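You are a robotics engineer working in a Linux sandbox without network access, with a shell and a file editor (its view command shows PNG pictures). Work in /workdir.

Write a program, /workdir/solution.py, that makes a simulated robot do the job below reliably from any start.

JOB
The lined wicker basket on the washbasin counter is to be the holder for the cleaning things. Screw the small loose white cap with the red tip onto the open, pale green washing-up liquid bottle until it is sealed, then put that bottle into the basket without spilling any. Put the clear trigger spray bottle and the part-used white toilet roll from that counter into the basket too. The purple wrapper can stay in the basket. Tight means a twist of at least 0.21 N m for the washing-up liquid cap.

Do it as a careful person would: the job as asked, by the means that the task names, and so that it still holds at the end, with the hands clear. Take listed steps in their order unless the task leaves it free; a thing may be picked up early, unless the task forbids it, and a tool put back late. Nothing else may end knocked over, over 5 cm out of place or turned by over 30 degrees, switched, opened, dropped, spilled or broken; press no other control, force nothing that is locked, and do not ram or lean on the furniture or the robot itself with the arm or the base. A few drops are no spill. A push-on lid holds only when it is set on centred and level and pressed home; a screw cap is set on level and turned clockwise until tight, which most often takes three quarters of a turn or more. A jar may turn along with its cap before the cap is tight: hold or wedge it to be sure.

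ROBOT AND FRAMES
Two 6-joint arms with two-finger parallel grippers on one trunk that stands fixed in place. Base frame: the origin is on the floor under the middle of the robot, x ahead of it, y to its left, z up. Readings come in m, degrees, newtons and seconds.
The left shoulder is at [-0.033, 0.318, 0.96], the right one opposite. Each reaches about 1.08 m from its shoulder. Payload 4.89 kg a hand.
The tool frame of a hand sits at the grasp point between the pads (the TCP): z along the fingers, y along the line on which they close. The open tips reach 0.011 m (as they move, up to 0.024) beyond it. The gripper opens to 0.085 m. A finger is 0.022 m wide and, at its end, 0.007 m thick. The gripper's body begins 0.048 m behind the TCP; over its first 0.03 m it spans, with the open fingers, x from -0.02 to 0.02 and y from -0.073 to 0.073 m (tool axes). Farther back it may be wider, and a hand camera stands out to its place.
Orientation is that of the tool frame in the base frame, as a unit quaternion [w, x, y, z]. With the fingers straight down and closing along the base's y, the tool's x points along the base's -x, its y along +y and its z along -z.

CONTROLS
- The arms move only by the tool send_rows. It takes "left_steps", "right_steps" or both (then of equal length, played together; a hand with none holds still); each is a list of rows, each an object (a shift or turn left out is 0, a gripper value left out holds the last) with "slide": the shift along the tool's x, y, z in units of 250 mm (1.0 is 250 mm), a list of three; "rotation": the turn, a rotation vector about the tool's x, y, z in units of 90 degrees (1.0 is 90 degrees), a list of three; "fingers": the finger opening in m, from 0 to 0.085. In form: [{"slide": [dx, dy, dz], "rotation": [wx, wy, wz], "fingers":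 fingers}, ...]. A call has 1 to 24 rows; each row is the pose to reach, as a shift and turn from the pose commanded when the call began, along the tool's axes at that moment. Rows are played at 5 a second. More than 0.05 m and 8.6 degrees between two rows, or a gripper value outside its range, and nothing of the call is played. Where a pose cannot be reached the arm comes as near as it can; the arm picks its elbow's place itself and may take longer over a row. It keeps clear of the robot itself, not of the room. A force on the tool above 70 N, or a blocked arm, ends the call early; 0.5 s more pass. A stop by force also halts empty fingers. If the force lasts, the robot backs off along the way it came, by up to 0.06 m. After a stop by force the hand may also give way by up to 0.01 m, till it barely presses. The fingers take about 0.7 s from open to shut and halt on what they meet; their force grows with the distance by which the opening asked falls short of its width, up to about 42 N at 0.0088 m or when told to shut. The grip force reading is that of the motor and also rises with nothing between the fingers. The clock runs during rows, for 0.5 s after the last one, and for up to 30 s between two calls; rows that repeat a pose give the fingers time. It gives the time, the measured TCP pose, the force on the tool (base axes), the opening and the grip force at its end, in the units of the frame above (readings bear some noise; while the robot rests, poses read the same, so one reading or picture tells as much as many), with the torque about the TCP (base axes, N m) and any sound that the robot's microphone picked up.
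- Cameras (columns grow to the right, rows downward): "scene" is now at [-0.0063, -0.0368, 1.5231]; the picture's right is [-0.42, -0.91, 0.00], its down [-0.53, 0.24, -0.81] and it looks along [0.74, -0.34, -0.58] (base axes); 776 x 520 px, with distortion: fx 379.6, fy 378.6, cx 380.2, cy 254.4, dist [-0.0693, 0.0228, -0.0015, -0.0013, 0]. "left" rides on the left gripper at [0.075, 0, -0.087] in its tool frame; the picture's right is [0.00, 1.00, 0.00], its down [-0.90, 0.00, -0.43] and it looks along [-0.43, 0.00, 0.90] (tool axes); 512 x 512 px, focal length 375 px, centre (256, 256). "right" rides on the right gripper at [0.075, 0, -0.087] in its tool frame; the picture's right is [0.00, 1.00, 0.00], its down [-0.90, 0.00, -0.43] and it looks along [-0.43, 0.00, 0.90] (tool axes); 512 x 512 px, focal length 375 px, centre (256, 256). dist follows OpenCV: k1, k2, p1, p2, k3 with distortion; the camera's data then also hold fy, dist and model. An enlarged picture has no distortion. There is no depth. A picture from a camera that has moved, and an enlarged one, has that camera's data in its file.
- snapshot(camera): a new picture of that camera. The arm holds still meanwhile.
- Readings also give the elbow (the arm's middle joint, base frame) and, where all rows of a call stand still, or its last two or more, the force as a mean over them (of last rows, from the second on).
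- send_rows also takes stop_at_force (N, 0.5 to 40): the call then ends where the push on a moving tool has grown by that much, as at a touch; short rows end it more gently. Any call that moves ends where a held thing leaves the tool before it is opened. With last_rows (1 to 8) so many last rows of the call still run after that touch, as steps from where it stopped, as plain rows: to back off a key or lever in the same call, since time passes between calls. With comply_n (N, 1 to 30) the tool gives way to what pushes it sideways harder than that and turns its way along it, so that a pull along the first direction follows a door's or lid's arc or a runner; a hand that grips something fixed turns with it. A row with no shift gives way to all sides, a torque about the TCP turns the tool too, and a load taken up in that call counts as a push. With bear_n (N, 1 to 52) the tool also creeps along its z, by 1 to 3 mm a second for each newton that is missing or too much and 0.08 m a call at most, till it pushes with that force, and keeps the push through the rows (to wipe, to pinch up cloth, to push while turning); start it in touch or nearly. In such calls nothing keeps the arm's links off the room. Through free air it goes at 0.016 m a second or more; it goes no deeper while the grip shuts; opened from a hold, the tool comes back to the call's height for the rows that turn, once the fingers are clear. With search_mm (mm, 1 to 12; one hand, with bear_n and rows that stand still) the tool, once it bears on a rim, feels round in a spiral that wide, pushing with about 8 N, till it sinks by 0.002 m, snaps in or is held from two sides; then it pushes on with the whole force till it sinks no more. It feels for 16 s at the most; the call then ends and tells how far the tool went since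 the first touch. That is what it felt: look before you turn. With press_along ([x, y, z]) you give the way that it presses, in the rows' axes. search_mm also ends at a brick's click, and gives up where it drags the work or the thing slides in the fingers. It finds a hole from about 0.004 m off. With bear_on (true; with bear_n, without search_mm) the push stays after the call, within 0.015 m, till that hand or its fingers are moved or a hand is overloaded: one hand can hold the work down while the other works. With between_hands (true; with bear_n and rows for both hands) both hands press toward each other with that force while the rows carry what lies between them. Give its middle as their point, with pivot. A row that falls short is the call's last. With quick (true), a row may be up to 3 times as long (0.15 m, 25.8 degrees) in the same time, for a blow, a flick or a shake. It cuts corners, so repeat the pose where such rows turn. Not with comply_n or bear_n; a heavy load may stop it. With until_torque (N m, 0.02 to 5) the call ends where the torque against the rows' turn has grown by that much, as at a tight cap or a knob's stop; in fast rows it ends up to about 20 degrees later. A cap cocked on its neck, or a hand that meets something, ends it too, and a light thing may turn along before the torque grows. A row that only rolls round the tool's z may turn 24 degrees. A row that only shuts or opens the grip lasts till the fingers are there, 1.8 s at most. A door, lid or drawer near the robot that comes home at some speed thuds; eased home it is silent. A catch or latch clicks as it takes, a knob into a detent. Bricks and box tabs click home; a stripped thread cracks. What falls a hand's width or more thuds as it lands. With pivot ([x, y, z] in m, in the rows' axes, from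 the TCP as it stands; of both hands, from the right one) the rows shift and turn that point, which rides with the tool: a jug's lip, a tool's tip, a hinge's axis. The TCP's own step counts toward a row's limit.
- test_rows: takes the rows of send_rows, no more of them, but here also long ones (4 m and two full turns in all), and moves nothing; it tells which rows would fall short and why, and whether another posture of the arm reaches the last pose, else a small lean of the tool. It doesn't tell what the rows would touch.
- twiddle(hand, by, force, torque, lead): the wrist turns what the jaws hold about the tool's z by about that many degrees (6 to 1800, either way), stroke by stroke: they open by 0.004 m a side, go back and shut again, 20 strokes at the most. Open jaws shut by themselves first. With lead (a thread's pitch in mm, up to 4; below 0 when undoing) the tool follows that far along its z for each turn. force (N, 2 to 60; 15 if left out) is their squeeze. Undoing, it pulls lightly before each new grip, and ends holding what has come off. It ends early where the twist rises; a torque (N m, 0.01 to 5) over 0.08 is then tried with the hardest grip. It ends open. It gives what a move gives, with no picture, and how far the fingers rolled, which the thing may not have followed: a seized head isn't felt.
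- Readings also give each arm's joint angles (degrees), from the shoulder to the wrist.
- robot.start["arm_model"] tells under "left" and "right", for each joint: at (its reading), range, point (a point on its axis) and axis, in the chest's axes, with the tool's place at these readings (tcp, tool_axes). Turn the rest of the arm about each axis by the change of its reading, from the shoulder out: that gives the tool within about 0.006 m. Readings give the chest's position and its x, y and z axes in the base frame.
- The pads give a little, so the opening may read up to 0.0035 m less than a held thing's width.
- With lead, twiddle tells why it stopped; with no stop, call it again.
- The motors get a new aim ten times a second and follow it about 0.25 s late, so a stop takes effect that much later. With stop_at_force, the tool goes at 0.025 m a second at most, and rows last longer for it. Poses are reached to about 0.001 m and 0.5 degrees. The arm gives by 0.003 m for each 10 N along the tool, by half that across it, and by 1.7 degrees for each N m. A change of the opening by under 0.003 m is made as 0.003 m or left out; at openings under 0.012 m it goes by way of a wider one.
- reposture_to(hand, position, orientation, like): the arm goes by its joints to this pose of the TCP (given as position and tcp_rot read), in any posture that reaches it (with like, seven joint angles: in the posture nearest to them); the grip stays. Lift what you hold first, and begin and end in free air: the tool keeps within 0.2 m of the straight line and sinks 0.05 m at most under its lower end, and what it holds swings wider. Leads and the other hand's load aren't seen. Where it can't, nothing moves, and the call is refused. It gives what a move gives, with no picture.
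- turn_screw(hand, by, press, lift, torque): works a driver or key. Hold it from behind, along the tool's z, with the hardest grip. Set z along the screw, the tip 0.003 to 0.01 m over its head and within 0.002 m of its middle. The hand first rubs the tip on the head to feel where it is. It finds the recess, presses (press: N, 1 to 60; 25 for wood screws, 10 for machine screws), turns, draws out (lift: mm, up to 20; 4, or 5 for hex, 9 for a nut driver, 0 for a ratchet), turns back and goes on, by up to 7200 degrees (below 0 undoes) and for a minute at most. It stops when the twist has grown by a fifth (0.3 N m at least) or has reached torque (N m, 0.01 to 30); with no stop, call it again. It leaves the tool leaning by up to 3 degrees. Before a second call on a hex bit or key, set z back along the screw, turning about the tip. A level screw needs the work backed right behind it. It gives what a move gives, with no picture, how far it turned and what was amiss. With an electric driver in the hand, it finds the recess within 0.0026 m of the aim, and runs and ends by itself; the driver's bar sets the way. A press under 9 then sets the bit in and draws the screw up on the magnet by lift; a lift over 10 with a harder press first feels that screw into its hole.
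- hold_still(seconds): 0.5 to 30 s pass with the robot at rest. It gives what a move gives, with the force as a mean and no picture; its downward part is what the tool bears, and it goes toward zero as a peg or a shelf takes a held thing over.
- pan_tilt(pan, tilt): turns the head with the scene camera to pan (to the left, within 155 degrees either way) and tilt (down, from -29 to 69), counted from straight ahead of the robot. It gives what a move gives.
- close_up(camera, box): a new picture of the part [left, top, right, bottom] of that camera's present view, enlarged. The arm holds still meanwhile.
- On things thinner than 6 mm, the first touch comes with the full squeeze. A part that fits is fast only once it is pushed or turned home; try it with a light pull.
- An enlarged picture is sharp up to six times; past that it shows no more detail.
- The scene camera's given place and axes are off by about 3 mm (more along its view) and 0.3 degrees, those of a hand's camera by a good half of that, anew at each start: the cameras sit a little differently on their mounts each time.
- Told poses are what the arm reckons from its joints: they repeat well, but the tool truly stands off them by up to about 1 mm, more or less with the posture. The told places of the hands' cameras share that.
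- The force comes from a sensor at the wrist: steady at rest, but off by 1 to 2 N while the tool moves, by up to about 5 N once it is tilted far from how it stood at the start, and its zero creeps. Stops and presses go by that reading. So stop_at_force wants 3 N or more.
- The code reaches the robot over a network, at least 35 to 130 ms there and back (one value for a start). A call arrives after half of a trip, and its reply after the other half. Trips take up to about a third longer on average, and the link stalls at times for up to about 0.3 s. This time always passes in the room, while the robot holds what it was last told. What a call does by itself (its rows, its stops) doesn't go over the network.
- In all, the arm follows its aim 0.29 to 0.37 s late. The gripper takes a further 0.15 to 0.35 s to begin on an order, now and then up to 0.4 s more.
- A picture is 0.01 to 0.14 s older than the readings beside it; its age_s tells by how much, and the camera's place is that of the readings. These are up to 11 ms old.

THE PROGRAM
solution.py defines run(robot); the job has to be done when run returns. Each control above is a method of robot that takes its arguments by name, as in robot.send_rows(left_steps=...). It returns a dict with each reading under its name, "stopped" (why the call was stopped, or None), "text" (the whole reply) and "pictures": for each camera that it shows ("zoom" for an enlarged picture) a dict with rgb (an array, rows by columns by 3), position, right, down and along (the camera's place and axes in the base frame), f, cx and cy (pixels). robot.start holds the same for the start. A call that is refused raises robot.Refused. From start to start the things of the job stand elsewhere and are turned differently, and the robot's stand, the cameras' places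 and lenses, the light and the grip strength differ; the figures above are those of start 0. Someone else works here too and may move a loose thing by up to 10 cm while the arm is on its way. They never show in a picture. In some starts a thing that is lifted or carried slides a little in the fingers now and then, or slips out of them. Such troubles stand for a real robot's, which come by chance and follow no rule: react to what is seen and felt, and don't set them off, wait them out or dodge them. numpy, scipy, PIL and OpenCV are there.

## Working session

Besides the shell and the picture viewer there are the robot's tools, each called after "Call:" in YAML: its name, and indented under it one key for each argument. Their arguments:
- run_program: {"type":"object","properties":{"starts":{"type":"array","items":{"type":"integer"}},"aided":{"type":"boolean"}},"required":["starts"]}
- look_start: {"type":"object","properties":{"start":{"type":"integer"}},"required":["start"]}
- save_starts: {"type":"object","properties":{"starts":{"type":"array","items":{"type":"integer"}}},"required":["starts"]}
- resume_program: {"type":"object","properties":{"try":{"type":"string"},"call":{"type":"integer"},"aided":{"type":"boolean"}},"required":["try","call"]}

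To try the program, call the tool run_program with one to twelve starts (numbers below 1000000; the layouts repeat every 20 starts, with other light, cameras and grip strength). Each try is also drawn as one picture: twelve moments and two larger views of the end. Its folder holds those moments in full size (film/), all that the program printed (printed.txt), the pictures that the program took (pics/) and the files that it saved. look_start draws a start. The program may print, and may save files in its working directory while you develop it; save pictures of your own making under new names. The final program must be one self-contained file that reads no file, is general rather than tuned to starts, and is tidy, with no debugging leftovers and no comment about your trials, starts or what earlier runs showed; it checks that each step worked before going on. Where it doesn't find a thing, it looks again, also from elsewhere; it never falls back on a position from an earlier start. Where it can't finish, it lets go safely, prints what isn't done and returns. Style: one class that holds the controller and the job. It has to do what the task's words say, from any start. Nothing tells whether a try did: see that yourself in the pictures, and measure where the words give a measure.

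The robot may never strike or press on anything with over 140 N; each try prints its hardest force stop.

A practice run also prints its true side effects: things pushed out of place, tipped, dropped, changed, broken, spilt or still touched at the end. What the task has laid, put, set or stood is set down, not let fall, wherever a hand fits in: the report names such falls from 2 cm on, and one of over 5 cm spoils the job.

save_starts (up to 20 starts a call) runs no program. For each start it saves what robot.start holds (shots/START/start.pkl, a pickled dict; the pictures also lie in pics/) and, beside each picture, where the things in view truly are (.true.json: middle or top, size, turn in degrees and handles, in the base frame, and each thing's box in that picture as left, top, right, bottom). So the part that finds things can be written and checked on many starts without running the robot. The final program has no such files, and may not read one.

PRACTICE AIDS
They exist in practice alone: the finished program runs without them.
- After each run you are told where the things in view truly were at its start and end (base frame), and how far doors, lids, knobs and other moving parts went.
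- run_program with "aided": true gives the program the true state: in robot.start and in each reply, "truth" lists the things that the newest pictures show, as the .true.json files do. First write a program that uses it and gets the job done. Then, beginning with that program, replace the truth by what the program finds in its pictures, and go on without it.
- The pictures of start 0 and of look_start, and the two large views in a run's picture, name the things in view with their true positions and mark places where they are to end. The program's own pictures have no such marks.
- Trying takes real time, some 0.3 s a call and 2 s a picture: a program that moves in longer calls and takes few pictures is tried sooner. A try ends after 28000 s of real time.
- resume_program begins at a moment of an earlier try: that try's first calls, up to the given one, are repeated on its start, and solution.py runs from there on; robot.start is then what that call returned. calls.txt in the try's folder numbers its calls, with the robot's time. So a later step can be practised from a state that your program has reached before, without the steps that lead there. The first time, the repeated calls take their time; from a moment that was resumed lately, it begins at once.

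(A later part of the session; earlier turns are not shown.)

```bash
cd /workdir && cat src/a_head.py src/a2_vision.py
```

```text
"""Seals the washing-up liquid bottle and stows it, the spray bottle and the toilet roll in the basket.

The right hand does the work and its camera does the seeing; the left hand holds the bottle for the last twist.
A pose of a hand is (x, y, z, heading, lean): the fingers lean from straight down toward the heading.
The place of a thing is (x, y, z of its foot, yaw, tilt): a fallen thing is tilted about its own x.
Lengths are in metres and angles in degrees.
"""
import functools
import itertools

import cv2
import numpy as np
from scipy.optimize import differential_evolution
from scipy.sparse.csgraph import shortest_path
from scipy.spatial import cKDTree
from scipy.spatial.transform import Rotation

# The built-in furniture, as boxes (x from, x to, y from, y to, z from, z to).
COUNTER = 0.848
FURNITURE = np.array([
    (0.572, 1.2, -1.2, 0.0, 0.0, 0.828),        # cabinet; finger tips may come down to its top
    (0.897, 1.2, -1.2, 0.6, 0.0, 2.5),          # back wall
    (0.560, 1.2, -0.078, 0.6, 0.0, 2.5),        # left wall and door frame
    (0.250, 1.2, -1.2, -0.80, 0.0, 2.5),        # right wall and pull cord
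    (0.730, 1.2, -1.2, -0.508, 0.0, 0.912),     # basin
    (0.680, 1.2, -1.2, -0.520, 0.0, 0.912),
    (0.640, 1.2, -1.2, -0.545, 0.0, 0.912),
    (0.585, 1.2, -1.2, -0.590, 0.0, 0.912),
    (0.710, 1.2, -1.2, -0.640, 0.0, 1.30),      # taps
    (0.697, 1.2, -1.2, 0.0, 1.587, 2.5),        # wall rack and its brackets
    (0.800, 1.2, -1.2, 0.0, 1.560, 2.5),
    (0.100, 0.42, -0.03, 0.6, 1.0, 1.7),        # the parked left hand
])

# Each thing is a list of parts; a part is a squareness (2 is an ellipse) and a stack of
# rings (height, centre along x, half length, half width), in the thing's own axes.
SHAPES = {
    "cap": [
        (2, [(0, 0, .0126, .0126), (.0155, 0, .0126, .0126), (.024, 0, .0065, .0065), (.031, 0, .0065, .0065)]),
        (2, [(.032, 0, .0095, .0095), (.035, 0, .0095, .0095), (.039, 0, .0035, .0035), (.039, 0, 0, 0)]),
    ],
    "bottle": [
        (2, [(0, 0, .034, .0215), (.08, 0, .035, .0225), (.152, 0, .029, .019), (.167, 0, .023, .016),
             (.179, 0, .0097, .0097), (.1925, 0, .0097, .0097)]),
    ],
    "spray": [
        (2.4, [(0, .007, .04, .023), (.018, .008, .044, .0275), (.097, .008, .045, .027), (.127, .013, .038, .024),
               (.148, .016, .028, .02), (.167, .012, .02, .016), (.198, .004, .014, .014)]),
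        (2, [(.199, .004, .0155, .016), (.209, .004, .016, .016), (.239, .001, .025, .011)]),
        (2.6, [(.239, -.005, .034, .01), (.242, -.004, .042, .0145), (.25, -.005, .041, .0145),
               (.259, -.012, .03, .011), (.262, -.021, .012, .007), (.262, -.021, 0, 0)]),
        (4, [(.241, -.047, .005, .008), (.255, -.047, .005, .008), (.258, -.046, .003, .003),
             (.264, -.034, .007, .003)]),
        (2, [(.204, -.046, .002, .004), (.22, -.036, .005, .006), (.236, -.031, .007, .005)]),
    ],
    "roll": [
        (2, [(0, 0, .034, .034), (.097, 0, .034, .034), (.097, 0, .0215, .0215)]),
    ],
    "basket": [
        (8, [(0, 0, .105, .081), (.161, 0, .118, .094), (.162, 0, .119, .098), (.195, 0, .122, .097),
             (.203, 0, .112, .093), (.191, 0, .103, .079), (.011, 0, .093, .071)]),
    ],
}
NECK_TOP = 0.1925       # of the open bottle, above its foot
CAP_SET = 0.182         # foot of the cap when it is set on the neck
CAP_HOME = 0.1795       # and when it is screwed home
BASKET_FLOOR = 0.011
OVER_RIM = 0.225        # lift from the basket's floor that clears its rim
SHAPES["capped bottle"] = SHAPES["bottle"] + [
    (squareness, [(z + CAP_HOME, x, a, b) for z, x, a, b in rings]) for squareness, rings in SHAPES["cap"]]
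SHAPES["fallen spray"], SHAPES["fallen roll"] = SHAPES["spray"], SHAPES["roll"]

# Where each shape is held: the point between the pads (along its x, to the hand's left, height)
# and how far the finger tips go past it.  The roll is taken by its wall, the open bottle by its neck,
# the fallen spray by its collar and the fallen roll round its middle.
HOLDS = {
    "cap": (0, 0, .009, .007),
    "bottle": (0, 0, .1875, .005),
    "capped bottle": (0, 0, CAP_HOME + .009, .007),
    "spray": (.004, 0, .238, .012),
    "roll": (0, -.0275, .085, .009),
    "fallen spray": (.004, 0, .204, .01),
    "fallen roll": (0, 0, .07, .012),
}
# Its width there, the opening for getting round it and the opening asked for in the grip.
WIDTH = {"cap": .025, "bottle": .0194, "capped bottle": .025, "spray": .029, "roll": .014,
         "fallen spray": .031, "fallen roll": .067}
OPEN = {"cap": .045, "bottle": .036, "capped bottle": .04, "spray": .05, "roll": .034,
        "fallen spray": .046, "fallen roll": .085}
SHUT = {"cap": 0, "bottle": .008, "capped bottle": 0, "spray": 0, "roll": .007,
        "fallen spray": 0, "fallen roll": .056}
LEAST_ANGLE = {"bottle": -10, "spray": 50, "roll": -10}     # between a fallen thing and the hand that takes it

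# Where each thing goes in the basket (along it, across it, height) and how it may be turned there.
# The bottles stand side by side at the far end, which leaves the near end open for the hand with the roll.
BERTHS = {
    "bottle": ((.047, .038, .011), (0, 180, -10, 10, 170, 190)),
    "spray": ((.04, -.034, .011), (180, 8)),
    "roll": ((-.053, .027, .011), (0,)),
}

STOWAGE = ("bottle", "spray", "roll")

ARM_BASE = np.array([0.06, -0.42, 0.96])
UP = np.array([0.0, 0.0, 1.0, 0.0, 0.0])

PARKED = np.array([0.3, 0.07, 1.15, 0, 0])  # pose of the left hand while it waits
MEETING = np.array([0.59, -0.36, 1.15, -45, 0])     # place where the left hand holds the bottle for the last twist
DETOURS = list(itertools.product((0.52, 0.63, 0.74), (-0.5, -0.39, -0.28)))

AMPLE, SNUG, TIGHT = 0.025, 0.01, 0.002     # room that is plenty, wanted on the way, needed at a grasp
AMONG_THINGS = 1.13                         # below this height the empty hand goes by feel
STAND_OFF = 0.05                            # from here the hand comes straight onto a thing
LIFT = 0.02                                 # first lift of a thing, to feel that it comes along
SKIM = 0.01                                 # height at which a thing is slid over the counter
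SLIP = 0.012                                # how far a thing may have shifted in the fingers
REGRIP = 0.034                              # opening between two strokes on the cap
RELEASE = 0.038                             # opening for leaving a thing
BOTTLE_WEIGHT = 2.1                         # N
TWIST = 0.32                                # N m; the cap is tight from 0.21 on


def wrap(angle, period=360):
    return (angle + period / 2) % period - period / 2


def spin(yaw, tilt=0):
    (c, ct), (s, st) = np.cos(np.radians((yaw, tilt))), np.sin(np.radians((yaw, tilt)))
    return np.array([[c, -s * ct, s * st], [s, c * ct, -c * st], [0, st, ct]])


def turned(place, yaw, pivot):
    """A place turned about the upright through a point of the thing."""
    new = place + (0, 0, 0, yaw, 0)
    new[:3] += (spin(*place[3:]) - spin(*new[3:])) @ pivot
    return new


def foot_height(shape, tilt):
    """The height of the middle of a foot whose edge rests on the counter."""
    return COUNTER + SHAPES[shape][0][1][0][3] * np.abs(np.sin(np.radians(tilt)))


def tool_axes(poses):
    """The rotation matrices of one pose or of many."""
    heading, lean = np.radians(poses[..., 3]), np.radians(poses[..., 4])
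    y = np.stack([-np.sin(heading), np.cos(heading), 0 * heading], -1)
    z = np.stack([np.sin(lean) * np.cos(heading), np.sin(lean) * np.sin(heading), -np.cos(lean)], -1)
    return np.stack([np.cross(y, z), y, z], -1)


def backed(poses, distance):
    """Poses drawn back along the fingers."""
    poses = np.array(poses, float)
    poses[..., :3] -= distance * tool_axes(poses)[..., 2]
    return poses


def between(start, end, step, turn):
    """Poses from start to end, both included, at most step metres and turn degrees apart."""
    change = end - start
    count = max(np.linalg.norm(change[:3]) / step, np.linalg.norm(change[3:]) / turn, 1)
    return np.linspace(start, end, int(np.ceil(count)) + 1)


def outline(part, around):
    """The rings of a part as points, indexed by ring, then by the way round it."""
    squareness, rings = part
    angle = np.linspace(0, 2 * np.pi, around, endpoint=False)
    c, s = np.cos(angle), np.sin(angle)
    scale = (np.abs(c) ** squareness + np.abs(s) ** squareness) ** (-1 / squareness)
    return np.array([np.stack([x + a * c * scale, b * s * scale, z + 0 * c], -1) for z, x, a, b in rings])


@functools.lru_cache(None)
def skin(shape, spacing):
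    """Points all over the surface of a shape."""
    points = []
    for part in SHAPES[shape]:
        rings = outline(part, max(8, int(7 * max(ring[2] for ring in part[1]) / spacing)))
        for low, high in zip(rings, rings[1:]):
            count = int(np.linalg.norm(high - low, axis=1).max() / spacing) + 1
            points.append(np.linspace(low, high, count, endpoint=False).reshape(-1, 3))
        points.append(rings[-1])
    return np.vstack(points)


def finger_reach(opening):
    """How far the finger tips stand out past the TCP."""
    return np.sqrt(0.0572 ** 2 - (0.0371 - (0.085 - opening) / 2) ** 2) - 0.0325


def hold_pose(shape, place, heading, lean):
    """The pose in which the hand holds a shape that stands at a place."""
    along, aside, height, past = HOLDS[shape]
    point = place[:3] + spin(*place[3:]) @ (along, 0, height) + spin(heading) @ (0, aside, 0)
    return backed(np.r_[point, heading, lean], finger_reach(WIDTH[shape]) - past)


def carried(place, grasp, places):
    """The poses that bring a thing, taken in its place at a grasp, to other places.
    Its tilt can be changed only if the fingers close along its x."""
    offset, sense = (grasp[:3] - place[:3]) @ spin(*place[3:]), np.sin(np.radians(grasp[3] - place[3]))
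    return np.array([np.r_[new[:3] + spin(*new[3:]) @ offset, wrap(grasp[3] + new[3] - place[3]),
                           grasp[4] + sense * (new[4] - place[4])] for new in places])


def merit(poses, room):
    """Room counts until there is enough of it; then the plainer pose is the better."""
    return room.clip(None, 0.015) - 3e-5 * np.abs(poses[:, 4]) - 1e-5 * np.abs(poses[:, 3])


def hand_balls(opening):
    """The gripper and its camera as balls (x, y, z, radius) in the tool frame."""
    tip, half = finger_reach(opening), opening / 2
    swing = np.radians(46 * (0.085 - opening) / 0.085 - 7)
    knuckle = (half + .0257, tip - .051)
    joint = (.0306 + .0317 * np.cos(swing), .0317 * np.sin(swing) - .0836)
    links = [((half + .0035, tip - .0035), (half + .0035, tip - .034), .0035, (-.0075, 0, .0075)),
             ((half + .008, tip - .03), knuckle, .007, (-.0065, .0065)),
             (knuckle, joint, .007, (-.0065, .0065)),
             (joint, (.0306, -.0836), .008, (-.0065, .0065)),
             ((half + .008, tip - .048), (.0127, -.0775), .007, (-.013, .013))]
    balls = [(x, side * y, z, radius) for start, end, radius, rows in links
             for y, z in np.linspace(start, end, 5) for x in rows for side in (-1, 1)]
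    balls += [(.025 * np.cos(a), .025 * np.sin(a), -.094, .013) for a in np.arange(8) * np.pi / 4]
    balls += [(0, 0, -.068, .02)] + [(0, 0, z, .04) for z in np.linspace(-.125, -.25, 6)]
    balls += [(-.042, y, z, .013) for y in (-.004, .004) for z in (-.086, -.113)]
    balls += [(.082 + x, y, z - .096, .009) for x in (-.009, .009) for y in (-.007, .007) for z in (-.013, .013)]
    balls += [(x, 0, -.115, .01) for x in (.045, .06)]
    return np.array(balls)


def arm_balls(poses):
    """The wrist and forearm as balls for each pose, and whether the arm can take that pose."""
    axes = tool_axes(poses)
    along = axes[:, :, 2]
    wrist = poses[:, :3] - 0.242 * along - ARM_BASE
    pan = np.arctan2(wrist[:, 1], wrist[:, 0]) - np.arcsin(0.134 / np.hypot(*wrist[:, :2].T).clip(0.14))
    out = np.stack([np.cos(pan), np.sin(pan), 0 * pan], -1)
    side = np.cross((0, 0, 1), out)
    link = np.cross(along, side)
    link /= np.linalg.norm(link, axis=1, keepdims=True)
    knee = wrist - 0.1 * link
    radial, height = (knee * out).sum(1), knee[:, 2]
    span = np.hypot(radial, height)
    rise = np.arctan2(height, radial) + np.arccos(((span ** 2 + 0.425 ** 2 - 0.392 ** 2) / (0.85 * span)).clip(-1, 1))
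    elbow = 0.425 * (np.cos(rise)[:, None] * out + np.outer(np.sin(rise), (0, 0, 1))) + 0.007 * side
    fore = knee - 0.127 * side
    centres = np.concatenate([[wrist - 0.02 * along], np.linspace(wrist, knee, 4), np.linspace(knee, fore, 4)[1:],
                              np.linspace(fore, elbow, 10)]).swapaxes(0, 1) + ARM_BASE
    radii = np.r_[np.full(8, 0.046), np.full(10, 0.054)]
    bend = np.degrees(np.arctan2(link[:, 2], (link * out).sum(1))
                      - np.arctan2(height - 0.425 * np.sin(rise), radial - 0.425 * np.cos(rise)))
    able = (span < 0.806) & (span > 0.25) & (np.abs(poses[:, 3]) < 180) & ((link * axes[:, :, 0]).sum(1) < 0.97)
    return centres, radii, able & (-145 < bend) & (bend < 174)


def ring(radius, height, count=8):
    return [(radius * np.cos(a), radius * np.sin(a), height) for a in np.arange(count) * 2 * np.pi / count]


# Points of each shape that show a certain colour.
MARKS = {
    "cap": {"red": ring(.004, .035), "pale": ring(.004, .012, 4)},
    "bottle": {"green": [(x, 0, z) for x in (-.02, 0, .02) for z in (.115, .135, .155)] + [(0, 0, .172), (0, 0, .185)]},
    "capped bottle": {"red": ring(.004, CAP_HOME + .035), "pale": ring(.004, CAP_HOME + .012, 4)},
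    "spray": {"red": [(-.048, y, z) for y in (-.006, .006) for z in (.243, .252)]
              + [(-.044, 0, .26), (-.036, 0, .263), (-.032, 0, .229), (-.036, 0, .22), (-.041, 0, .211)],
              "pale": [(x, 0, .248) for x in (-.025, -.01, .005, .02, .033)] + ring(.008, .205, 4)},
    "roll": {"dark": ring(.012, .097), "pale": ring(.028, .097, 12)},
    "fallen roll": {"pale": [(x, 0, z) for x in (-.024, 0, .024) for z in (.012, .036, .06, .085)],
                    "brown": [(x, 0, z) for x in (-.055, .055) for z in (-.025, .05, .122)]},
    "basket": {"dark": [(x, y, z) for x in (-.09, 0, .09) for y in (-.065, 0, .065) for z in (.02, .08)],
               "pale": outline((12, [(.197, 0, .112, .089)]), 24)[0]},
}
MARKS["fallen spray"] = MARKS["spray"]
# The range of yaws that look different, the step in which they are tried, how far off the colours may lead,
# and how many places of fitting colour are looked into.
SEARCH = {"cap": (1, 1, .006, 3), "bottle": (180, 15, .012, 2), "capped bottle": (180, 15, .006, 3),
          "spray": (360, 12, .009, 2), "roll": (1, 1, .009, 3), "basket": (180, 6, .018, 1),
          "fallen spray": (360, 8, .024, 1), "fallen roll": (180, 12, .012, 5)}
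LEAST_MATCH = {"cap": .1, "bottle": .1, "capped bottle": .17, "spray": .1, "roll": .35, "basket": .15,
               "fallen spray": .1, "fallen roll": .35}
CLEAR_UP_TO = {"bottle": .178, "spray": .195}       # below this height one sees through them

SPOTS = np.array([(x, y, COUNTER) for x in np.arange(0.58, 0.89, 0.006) for y in np.arange(-0.57, -0.09, 0.006)])

# Poses from which the hand looks at the counter; the second lot is for when something stays hidden,
# and also covers what may stick out over its front edge.
VIEWPOINTS = [
    [(.533, -.24, 1.328, 0, 22.5), (.684, -.4, 1.282, 0, 6.5), (.605, -.292, 1.179, -22, 38.5),
     (.554, -.41, 1.137, 0, 42.5), (.592, -.508, 1.157, 27, 42.5), (.68, -.5, 1.21, 55, 30)],
    [(.643, -.495, 1.238, 15, 16.5), (.66, -.34, 1.2, 0, 0), (.606, -.25, 1.243, -30, 19.5),
     (.48, -.3, 1.24, -25, -2), (.47, -.46, 1.22, 0, 0), (.52, -.6, 1.24, 25, -3)],
]


@functools.lru_cache(None)
def mesh_edges(shape):
    """Short edges all over a shape: their middles, their spans and the normals of the two faces at each."""
    edges = []
    for part in SHAPES[shape]:
        rings = outline(part, 144 if shape == "basket" else 40)
        rings = np.concatenate([np.linspace(low, high, int(abs(high - low).max() / 0.008) + 1, endpoint=False)
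                                for low, high in zip(rings, rings[1:])] + [rings[-1:]])
        up, around = np.diff(rings, axis=0), np.roll(rings, -1, 1) - rings
        faces = np.cross(around[1:] + around[:-1], up + np.roll(up, -1, 1))
        faces /= np.linalg.norm(faces, axis=2, keepdims=True)
        ends = np.broadcast_to((0, 0, 1.0), faces[:1].shape)
        edges.append(np.stack([rings[:-1] + up / 2, up, faces, np.roll(faces, 1, 1)], 2))
        edges.append(np.stack([rings + around / 2, around, np.concatenate([-ends, faces]),
                               np.concatenate([faces, ends])], 2))
    edges = np.concatenate([group.reshape(-1, 4, 3) for group in edges])
    return edges[np.linalg.norm(edges[:, 1], axis=1) > 1e-5].swapaxes(0, 1)


def depths(view, points):
    return (points - view["position"]) @ view["along"]


def project(view, points):
    local = (points - view["position"]) @ np.column_stack([view["right"], view["down"], view["along"]])
    return (local[..., :2] / local[..., 2:].clip(0.01) * view["f"] + (view["cx"], view["cy"])).astype(np.float32)


def sample(view, layer, points):
    """The values of a layer of a view at points that are indexed by two numbers."""
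    return cv2.remap(view[layer], project(view, points) - 0.5, None, cv2.INTER_LINEAR)


def ramp(value, low, high):
    return ((value - low) / (high - low)).clip(0, 1)


def make_view(picture):
    """A picture with layers for its colours and its edges.  White is the colour of the tiles and the basin."""
    colour = cv2.GaussianBlur(picture["rgb"] + np.float32(4), None, 1)
    colour /= np.median(colour[colour[..., 2] > 0.7 * np.percentile(colour[..., 2], 98)], 0)
    red, green, blue = np.log(colour).transpose(2, 0, 1)
    across, down = (cv2.Sobel(np.sqrt(colour), cv2.CV_32F, dx, 1 - dx, scale=1 / 8) for dx in (1, 0))
    return dict(
        picture,
        red=ramp(red - green, 0.5, 0.75) * ramp(red - blue, 0.7, 0.9) * ramp(red, -1.5, -1.1),
        green=ramp(cv2.GaussianBlur(green - 0.65 * red - 0.35 * blue, None, 2), 0.02, 0.07) * ramp(green, -1.4, -0.9),
        brown=ramp(red - blue, 0.3, 0.6),
        dark=ramp(green, -0.6, -1.1),
        pale=ramp(green, -0.8, -0.4) * ramp(np.abs(red - blue), 0.33, 0.2),
        edges=np.dstack([(a * b).mean(2) for a, b in ((across, across), (across, down), (down, down))]),
        screen=np.full(green.shape, 5, np.float32))


def screened(view, balls, red=False):
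    """A view in which balls (x, y, z, radius) hide what lies behind them; red ones also claim the red there."""
    screen, depth = view["screen"].copy(), depths(view, balls[:, :3])
    centres, radii = project(view, balls[:, :3]).astype(int), view["f"] * balls[:, 3] / depth.clip(0.01)
    for i in np.argsort(-depth)[:np.sum(depth > 0.04)]:
        cv2.circle(screen, centres[i].tolist(), int(radii[i]), depth[i], -1)
    return dict(view, screen=np.minimum(screen, view["screen"]),
                red=view["red"] * (screen == view["screen"]) if red else view["red"])


def shown(view, points):
    return sample(view, "screen", points) > depths(view, points).clip(0.01)


def colour_match(views, shape, angles, spots):
    """How well the colours fit a shape that stands at each of the spots, from 0 to 1."""
    match = 1
    for layer, points in MARKS[shape].items():
        points = spots[:, None] + np.array(points) @ spin(*angles).T
        seen = np.array([shown(view, points) for view in views])
        values = np.array([sample(view, layer, points) for view in views])
        match = match * (seen * values).mean((0, 2)) / seen.mean((0, 2)).clip(0.35)
    return match ** (1 / len(MARKS[shape]))


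def contour(view, shape, place):
    """Where a shape shows edges in a view: points from its foot, their normals in the picture, their lengths."""
    middle, span, one, other = mesh_edges(shape) @ spin(*place[3:]).T
    sight = view["position"] - place[:3] - middle
    front = (one * sight).sum(1) > 0, (other * sight).sum(1) > 0
    shows = (front[0] != front[1]) | (front[0] & ((one * other).sum(1) < 0.5))
    middle, span = middle[shows], span[shows]
    run = project(view, place[:3] + middle + span / 2) - project(view, place[:3] + middle - span / 2)
    length = np.linalg.norm(run, axis=1) + 1e-6
    return middle, run[:, ::-1] * (1, -1) / length[:, None], length / view["f"]


def edge_match(views, shape, angles, spots):
    """How well the edges fit a shape that stands at each of the spots, which lie close together."""
    total, seen, whole = 0, 0, 0
    for view in views:
        points, normals, lengths = contour(view, shape, np.r_[spots.mean(0), angles])
        weights = lengths * shown(view, spots.mean(0) + points[None])[0]
        xx, xy, yy = sample(view, "edges", spots[:, None] + points).transpose(2, 0, 1)
        across = (xx * normals[:, 0] ** 2 + 2 * xy * normals.prod(1) + yy * normals[:, 1] ** 2).clip(0)
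        across, along = np.sqrt(across), np.sqrt((xx + yy - across).clip(0))
        total = total + ((across - 1.5 * along).clip(0) / (across + 0.012)) @ weights
        seen, whole = seen + weights.sum(), whole + lengths.sum()
    return total / max(seen, 0.25 * whole)


def patch(centre, reach, count):
    """A level square grid of points."""
    steps = np.linspace(-reach, reach, count)
    return centre[:3] + np.array([(dx, dy, 0) for dx in steps for dy in steps])


def best_fit(views, shape, guesses, reach, count=13):
    """The best match near any of the guessed places: (match, place)."""
    fits = []
    for guess in guesses:
        spots = patch(guess, reach, count)
        match = edge_match(views, shape, guess[3:], spots) * (0.3 + colour_match(views, shape, guess[3:], spots))
        fits.append((match.max(), np.r_[spots[match.argmax()], guess[3:]]))
    return max(fits, key=lambda fit: fit[0])


def find(views, shape, spots, tilt=0):
    """The place of a shape whose foot is somewhere about the spots: (match, place)."""
    turn, step, reach, peaks = SEARCH[shape]
    guesses = []
    for yaw in range(0, turn, step):
        match = colour_match(views, shape, (yaw, tilt), spots)
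        for _ in range(peaks):
            guesses.append(np.r_[spots[match.argmax()], yaw, tilt])
            match[np.linalg.norm(spots - guesses[-1][:3], axis=1) < 0.03] = -1
    place = best_fit(views, shape, guesses, reach)[1]
    pivot = (0, 0, np.mean(next(iter(MARKS[shape].values())), 0)[2])
    for turns, reach in (((-1, -0.5, 0, 0.5, 1), reach / 3), ((-0.25, 0, 0.25), 0.0012)):
        match, place = best_fit(views, shape, [turned(place, step * t, pivot) for t in turns], reach, 9)
    return match, place


def find_fallen(views, shape):
    """The place of a shape that lies on the counter or leans on something: (match, place).
    The height at which its red shows tells which tilts are worth trying."""
    def redness(tilt):
        height = foot_height(shape, tilt) + MARKS[shape]["red"][0][2] * np.cos(np.radians(tilt))
        level = patch(np.array([0.65, -0.42, height]), 0.3, 150)
        return sum(sample(view, "red", level[None]) for view in views).max()

    tilts = (90, 75, 60, 45, 30)
    if "red" in MARKS[shape]:
        tilts = sorted(np.degrees(np.arccos(np.arange(-0.06, 1, 0.02))), key=redness)[-3:]
    fits = [find(views, shape, SPOTS + (0, 0, foot_height(shape, tilt) - COUNTER), sign * tilt)
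            for tilt in tilts for sign in (1, -1)]
    return max(fits, key=lambda fit: fit[0])
```

```bash
cd /workdir && cat src/b_motion.py src/c_plan.py
```

```text
class CleaningThings:
    """The controller of the hands and the job that they do."""

    def __init__(self, robot):
        self.robot = robot
        self.state = robot.start
        self.places = {}
        self.doubted = []           # places at which a close view did not show the thing
        self.fallen = []            # the names of things that do not stand upright
        self.slid = []              # a name for each time that a thing was seen to slide in the fingers
        self.capped = False         # the cap sits on the neck,
        self.run_down = False       # is screwed down as far as the bottle stands still for it,
        self.sealed = False         # and is tight
        self.held = None            # the name of a thing and the pose at which it was taken
        self.trail = []             # the poses through which that thing has been carried
        self.openings = {"left": 0.085, "right": 0.085}

    # ------------------------------------------------------------------ motion

    def call(self, control, **arguments):
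        self.state = getattr(self.robot, control)(**arguments)
        return self.state

    def tool(self, hand="right"):
        w, x, y, z = self.state[hand + "_tcp_rot"]
        return np.array(self.state[hand + "_position"]), Rotation.from_quat((x, y, z, w)).as_matrix()

    def pose(self, hand="right"):
        position, axes = self.tool(hand)
        heading = np.degrees(np.arctan2(-axes[0, 1], axes[1, 1]))
        return np.r_[position, heading, np.degrees(np.arctan2(axes[:, 2] @ spin(heading)[:, 0], -axes[2, 2]))]

    def play(self, poses, hand="right", **options):
        """Sends the hand through poses; tells why it was stopped, if it was."""
        for first in range(0, len(poses), 24):
            position, axes = self.tool(hand)
            rows = [{"slide": ((pose[:3] - position) @ axes / 0.25).tolist(),
                     "rotation": (Rotation.from_matrix(axes.T @ tool_axes(pose)).as_rotvec(degrees=True) / 90).tolist()}
                    for pose in poses[first:first + 24]]
            if self.call("send_rows", **{hand + "_steps": rows}, **options)["stopped"]:
                return self.state["stopped"]
        return None

    def move(self, goal, step=0.025, hand="right"):
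        """Goes straight to a pose, easing in and out."""
        start = self.pose(hand)
        share = np.linspace(0, 1, len(between(start, goal, step, 5)) + 1)[1:, None]
        stopped = self.play(start + (goal - start) * share ** 2 * (3 - 2 * share), hand)
        if stopped or np.linalg.norm(self.pose(hand)[:3] - goal[:3]) > 0.006:
            raise RuntimeError(f"the hand was held up on its way ({stopped})")

    def feel(self, goal, force, step=0.005, hand="right"):
        """Creeps straight toward a pose; tells whether something stopped the hand."""
        return bool(self.play(between(self.pose(hand), goal, step, 2)[1:], hand, stop_at_force=force))

    def grip(self, opening, hand="right"):
        """Sets the fingers; tells whether they have stopped on something."""
        self.openings[hand] = opening
        self.call("send_rows", **{hand + "_steps": [{"fingers": opening}]})
        return self.gripping(hand)

    def gripping(self, hand="right"):
        return self.state[hand + "_grip_width"] > max(self.openings[hand] + 0.0015, 0.006)

    def opening(self):
        return np.clip(self.state["right_grip_width"], 0, 0.085)

    def balls(self):
        """The hand as it is now, with what it holds."""
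        return np.vstack([hand_balls(self.opening())] + ([self.load(*self.held)] if self.held else []))

    def travel(self, goal):
        """Goes to a pose round all that is known to be in the way."""
        start, balls, obstacles = self.pose(), self.balls(), self.obstacles(*(self.held or ())[:1])
        way = self.route(start, goal, balls, obstacles)
        if way is None:
            vias = [np.r_[x, y, z, end[3:]] for end in (start, goal) for x, y in (end[:2], *DETOURS)
                    for z in (end[2] + 0.03, 1.2, 1.28, 1.34)]
            way = self.route(start, goal, balls, obstacles, vias, TIGHT)
        if way is None:
            raise RuntimeError("there is no clear way for the hand")
        for start, corner in zip(way, way[1:]):
            self.trail.append(start)
            if not self.held and corner[2] < AMONG_THINGS and self.feel(corner, 8):
                self.move(start)
                raise RuntimeError("the hand met something that was not there before")
            self.move(corner, 0.018 if self.held else 0.028)

    # ------------------------------------------------------------------ planning

    def shape(self, name):
        if name == "bottle":
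            return "capped bottle" if self.capped else name
        return "fallen " + name if name in self.fallen else name

    def surface(self, name, place, spacing=0.012, above=0.0):
        """Points on a thing at a place, from some height on."""
        points = skin(self.shape(name), spacing)
        return points[points[:, 2] >= above] @ spin(*place[3:]).T + place[:3]

    def obstacles(self, *without):
        points = [self.surface(name, place, 0.004) for name, place in self.places.items() if name not in without]
        return cKDTree(np.vstack([np.zeros(3)] + points))

    def load(self, name, grasp):
        """A thing taken at a grasp, as balls in the tool frame, less the foot that it may stand on."""
        points = self.surface(name, self.places[name], above=0.008)
        return np.column_stack([(points - grasp[:3]) @ tool_axes(grasp), np.zeros(len(points))])

    @staticmethod
    def room_at(points, radii, obstacles):
        """The free room round balls, counted up to AMPLE."""
        flat, radii = points.reshape(-1, 3), np.broadcast_to(radii, points.shape[:-1]).ravel()
        room = np.full(len(flat), np.inf)
        for box in FURNITURE:
            out = np.maximum(box[0::2] - flat, flat - box[1::2])
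            room = np.minimum(room, np.linalg.norm(out.clip(0), axis=1) + out.max(1).clip(None, 0))
        for group, radius in ((radii <= 0.02, 0.02), (radii > 0.02, 0.055)):
            near = obstacles.query(flat[group], distance_upper_bound=radius + AMPLE)[0]
            room[group] = np.minimum(room[group], near)
        return (room - radii).clip(None, AMPLE).reshape(points.shape[:-1])

    def clearance(self, poses, balls, obstacles):
        """The least room round the arm and the balls on the tool, per pose; -1 where out of reach."""
        poses = np.atleast_2d(poses)
        centres, radii, able = arm_balls(poses)
        room = np.full(len(poses), -1.0)
        if able.any():
            carried = balls[:, :3] @ tool_axes(poses[able]).swapaxes(1, 2) + poses[able, None, :3]
            room[able] = self.room_at(np.concatenate([carried, centres[able]], 1),
                                      np.r_[balls[:, 3], radii], obstacles).min(1)
        return room

    def route(self, start, goal, balls, obstacles, vias=None, wanted=SNUG):
        """Corner poses of a short, roomy way from start to goal, or None."""
        if vias is None:
            vias = [backed(end, back) + rise * UP for end in (start, goal)
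                    for rise, back in ((0.06, 0), (0.14, 0), (OVER_RIM, 0), (0.28, 0), (0, 0.08))]
            vias += [np.r_[0.5, -0.38, height, end[3:]] for end in (start, goal) for height in (1.2, 1.36)]
        nodes = np.array([start, goal] + list(vias))
        room = self.clearance(nodes, balls, obstacles)
        least = min(room[0], room[1], wanted) - 0.0015
        nodes = nodes[room >= least]
        unchecked = set(itertools.combinations(range(len(nodes)), 2))
        cost = np.zeros((len(nodes), len(nodes)))
        for i, j in unchecked:
            cost[i, j] = 0.02 + np.linalg.norm((nodes[i] - nodes[j]) * (1, 1, 1, 0.002, 0.002))
        while True:
            lengths, before = shortest_path(cost, directed=False, indices=1, return_predecessors=True)
            if np.isinf(lengths[0]):
                return None
            way = [0]
            while way[-1] != 1:
                way.append(before[way[-1]])
            fresh = unchecked & {(min(pair), max(pair)) for pair in zip(way, way[1:])}
            if not fresh:
                return nodes[way]
            unchecked -= fresh
            for i, j in fresh:
                room = self.clearance(between(nodes[i], nodes[j], 0.008, 4), balls, obstacles)
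                crowding = ((1 - room / AMPLE) ** 2).sum()
                cost[i, j] = cost[i, j] + 0.1 * crowding if room.min() >= least else 0

    def above(self, grasp, balls, obstacles):
        """The pose straight over a grasp that lifts a thing clear of its neighbours, or the highest with room."""
        poses = between(grasp + LIFT * UP, grasp + OVER_RIM * UP, 0.01, 5)
        room = self.clearance(poses, balls, obstacles)
        return poses[np.argmax(np.r_[room[1:], -1] < min(room[0], SNUG) - 0.001)]

    def grasp_room(self, name, poses, obstacles):
        """The least room round the hand as it comes onto a thing and shuts, per pose."""
        width, opening = WIDTH[self.shape(name)], OPEN[self.shape(name)]
        room = self.clearance(poses, hand_balls(opening), obstacles)
        for back, gap in ((0, width), (STAND_OFF / 2, opening), (STAND_OFF, opening)):
            good = room > 0
            room[good] = np.minimum(room[good], self.clearance(backed(poses[good], back), hand_balls(gap), obstacles))
        return room

    def grasps(self, name, leans):
        """Poses in which a thing can be taken where it stands and the room that each has, best first."""
        place = self.places[name]
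        headings = wrap(place[3] + np.array([0, 180])) if name == "spray" else np.arange(-160, 161, 10)
        poses = np.array([hold_pose(self.shape(name), place, heading, lean) for heading in headings for lean in leans])
        room = self.grasp_room(name, poses, self.obstacles(name))
        order = [i for i in np.argsort(-merit(poses, room)) if room[i] > TIGHT]
        return poses[order], room[order]

    def cap_grasp(self):
        poses, room = self.grasps("cap", (0,))
        return poses[0] if len(poses) and room[0] > 0.004 else None

    def screwing_arc(self, least=0.006):
        """The first and last heading of a stroke on the cap that has the least room or more, or None."""
        headings = np.arange(160, -161, -10)
        seat = self.places["bottle"] + (CAP_HOME - 0.003) * UP
        poses = np.array([hold_pose("cap", seat, heading, 0) for heading in headings])
        balls, obstacles = hand_balls(REGRIP), self.obstacles("bottle", "cap")
        room = np.minimum(self.clearance(poses, balls, obstacles), self.clearance(poses + 0.03 * UP, balls, obstacles))
        arcs = [(min(room[i:i + n + 1].min(), 0.012) + 6e-4 * n - 2e-6 * abs(headings[i] + headings[i + n]),
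                 headings[i], headings[i + n])
                for n in range(5, 10) for i in range(len(headings) - n) if room[i:i + n + 1].min() >= least]
        return max(arcs)[1:] if arcs else None

    def free_spots(self, name):
        """Places on the counter where a thing would stand clear of the others, nearest first."""
        here, obstacles = self.places[name], self.obstacles(name)
        spots = [np.array([x, y, COUNTER, here[3], 0]) for x in np.arange(0.615, 0.87, 0.015)
                 for y in np.arange(-0.51, -0.1, 0.015)]
        for spot in sorted(spots, key=lambda spot: np.linalg.norm(spot[:2] - here[:2])):
            if not self.in_basket(spot[:3]) and self.room_at(self.surface(name, spot), 0, obstacles).min() > 0.012:
                yield spot

    def slide_plan(self, name, grasps, spot, least):
        """A grasp and a way to slide a thing just above the counter to a spot, or None."""
        obstacles, (poses, room) = self.obstacles(name), grasps
        shift = np.r_[spot[:2] - self.places[name][:2], 0, 0, 0]
        room = np.minimum(room, self.grasp_room(name, poses + shift, obstacles))
        for i in [i for i in np.argsort(-merit(poses, room)) if room[i] >= least][:3]:
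            start = poses[i] + SKIM * UP
            vias = [start + share * shift + (dx, dy, 0, 0, 0) for share in (0.2, 0.8)
                    for dx in (-0.025, 0, 0.025) for dy in (-0.025, 0, 0.025)]
            balls = np.vstack([hand_balls(WIDTH[self.shape(name)]), self.load(name, poses[i])])
            way = self.route(start, start + shift, balls, obstacles, vias)
            if way is not None:
                return name, poses[i], way
        return None

    def rearrangement(self, name, ready, least):
        """A plan to slide a thing to where ready() holds, or None."""
        here = self.places[name]
        poses, room = self.grasps(name, (0, 10, 20, 30, 45))
        grasps, tries = (poses[room >= least], room[room >= least]), 0
        for spot in self.free_spots(name) if len(grasps[0]) else ():
            self.places[name] = spot
            helps = ready()
            self.places[name] = here
            if helps:
                plan, tries = self.slide_plan(name, grasps, spot, least), tries + 1
                if plan or tries == 8:
                    return plan
        return None

    def berths(self, name):
        """Places in the basket for a thing, each with the room round it."""
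        basket, obstacles = self.places["basket"], self.obstacles(name)
        middle, yaws = BERTHS[name]
        offsets = sorted(itertools.product((0, -.004, .004), (0, -.004, .004), (0,)), key=np.linalg.norm)
        places, rooms = [], []
        for yaw in basket[3] + np.array(yaws):
            centre = basket[:3] - spin(yaw) @ (SHAPES[name][0][1][0][1], 0, 0)
            spots = [np.r_[centre + spin(basket[3]) @ np.add(middle, offset), yaw, 0] for offset in offsets]
            room = np.array([self.room_at(self.surface(name, spot, above=0.012), 0, obstacles).min() for spot in spots])
            if name == "roll":
                places += [spot + (0, 0, 0, turn, 0) for spot in spots for turn in range(0, 360, 4)]
                rooms += list(np.repeat(room, 90))
            else:
                best = np.argmax(room.clip(None, 0.007))
                places.append(spots[best])
                rooms.append(room[best])
        return np.array(places), np.array(rooms)

    def delivery(self, name, grasp, berths, obstacles):
        """The best pose for setting a thing that was taken at a grasp into a berth, and its room."""
        places, room = berths
        poses = carried(self.places[name], grasp, places)
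        room = np.where(arm_balls(poses + (OVER_RIM + 0.015) * UP)[2], room + 0.006, -1)
        balls = hand_balls(RELEASE)
        for rise in (0, 0.025, 0.05, OVER_RIM):
            good = room > 0
            room[good] = np.minimum(room[good], self.clearance(poses[good] + rise * UP, balls, obstacles))
        best = np.argmax(room - 1e-5 * np.abs(poses[:, 3]))
        return poses[best], room[best]

    def last_stroke(self, grasp):
        """The poses in which the cap is twisted at the meeting place, if the bottle is taken at a grasp."""
        place = self.places["bottle"]
        yaw = MEETING[3] + 180 * (abs(wrap(grasp[3] - place[3] + MEETING[3] - 45)) > 90)
        return carried(place, grasp, [np.r_[MEETING[:3], yaw - turn, 0] for turn in range(0, 46, 3)])

    def stow_grasp(self, name):
        """The grasp that leaves most room on the counter and in the basket, with a way between, or None."""
        poses, room = self.grasps(name, (-5, 0, 5, 10) if name == "roll" else (0, 10, 20, 30, 40, 50))
        berths, obstacles = self.berths(name), self.obstacles(name)
        best, choice, tried = 0, None, set()
        for pose, worth in zip(poses, merit(poses, room)):
            if worth > best and (name != "roll" or pose[4] not in tried) and arm_balls(pose[None] + 0.24 * UP)[2]:
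                tried.add(pose[4])
                goal, there = self.delivery(name, pose, berths, obstacles)
                if there > best + 0.0005:
                    balls = np.vstack([hand_balls(WIDTH[self.shape(name)]), self.load(name, pose)])
                    meeting = [self.last_stroke(pose)[0]] if name == "bottle" and not self.sealed else []
                    stops = [self.above(pose, balls, obstacles)] + meeting + [goal + OVER_RIM * UP]
                    if all(self.route(*leg, balls, obstacles) is not None for leg in zip(stops, stops[1:])):
                        best, choice = min(worth, there), pose
        return choice

    def righting(self, name):
        """A plan to stand a fallen thing up while its foot stays on the counter: (spare room, name, poses, spot).
        An optimiser picks the angle between thing and hand, the spot, and a bent way for the foot and the yaw."""
        shape, place, obstacles = self.shape(name), self.places[name], self.obstacles(name)
        share, balls = np.linspace(0, 1, 13)[:, None], hand_balls(OPEN[shape])
        at_rest = self.room_at(self.surface(name, place, 0.02), 0, obstacles).min()
        wanted = np.linspace(min(at_rest, 0.004) - 0.002, SNUG, len(share))

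        def rehearse(choice, side):
            lean, bend, end = -np.sign(side * place[4]) * choice[0], choice[1:4], choice[4:]
            way = np.tile(place, (len(share), 1))
            way[:, [0, 1, 3]] += share * (end - (*place[:2], 0)) + 4 * share * (1 - share) * bend
            way[:, 4] *= 1 - share[:, 0]
            way[:, 2] = foot_height(shape, way[:, 4]) + 0.005 * share[:, 0] ** 4
            poses = carried(way[-1], hold_pose(shape, way[-1], way[-1, 3] + side, lean), way)
            hand = self.clearance(np.vstack([poses, backed(poses[[0, -1]], STAND_OFF + SLIP)]), balls, obstacles)
            load = self.room_at(np.array([self.surface(name, spot, 0.02) for spot in way]), 0, obstacles).min(1)
            barred = abs(poses[:, 3]).max() > 165 or self.in_basket(way[-1, :3]) or way[:, 0].min() < min(place[0], 0.6)
            return np.r_[hand - TIGHT, load - wanted].clip(-0.03) - 0.04 * barred, poses, way[-1]

        def cost(choice, side):
            winding = np.sum((choice[[1, 2, 3, 6]] / (0.1, 0.1, 60, 120)) ** 2)
            return np.exp(-rehearse(choice, side)[0] / 0.004).sum() + winding

        bounds = [(LEAST_ANGLE[name], 100), (-.06, .06), (-.06, .06), (-40, 40), (.635, .86), (-.49, -.11), (-110, 110)]
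        plans = [rehearse(differential_evolution(cost, bounds, (side,), maxiter=30, popsize=8, polish=False).x, side)
                 for side in (90, -90)]
        spare, poses, spot = max(plans, key=lambda plan: plan[0].min())
        print("  righting", name, spare.min().round(4), spare.argmin(), poses[0].round(2), poses[-1].round(2))  # DEV
        return spare.min(), name, poses, spot
```

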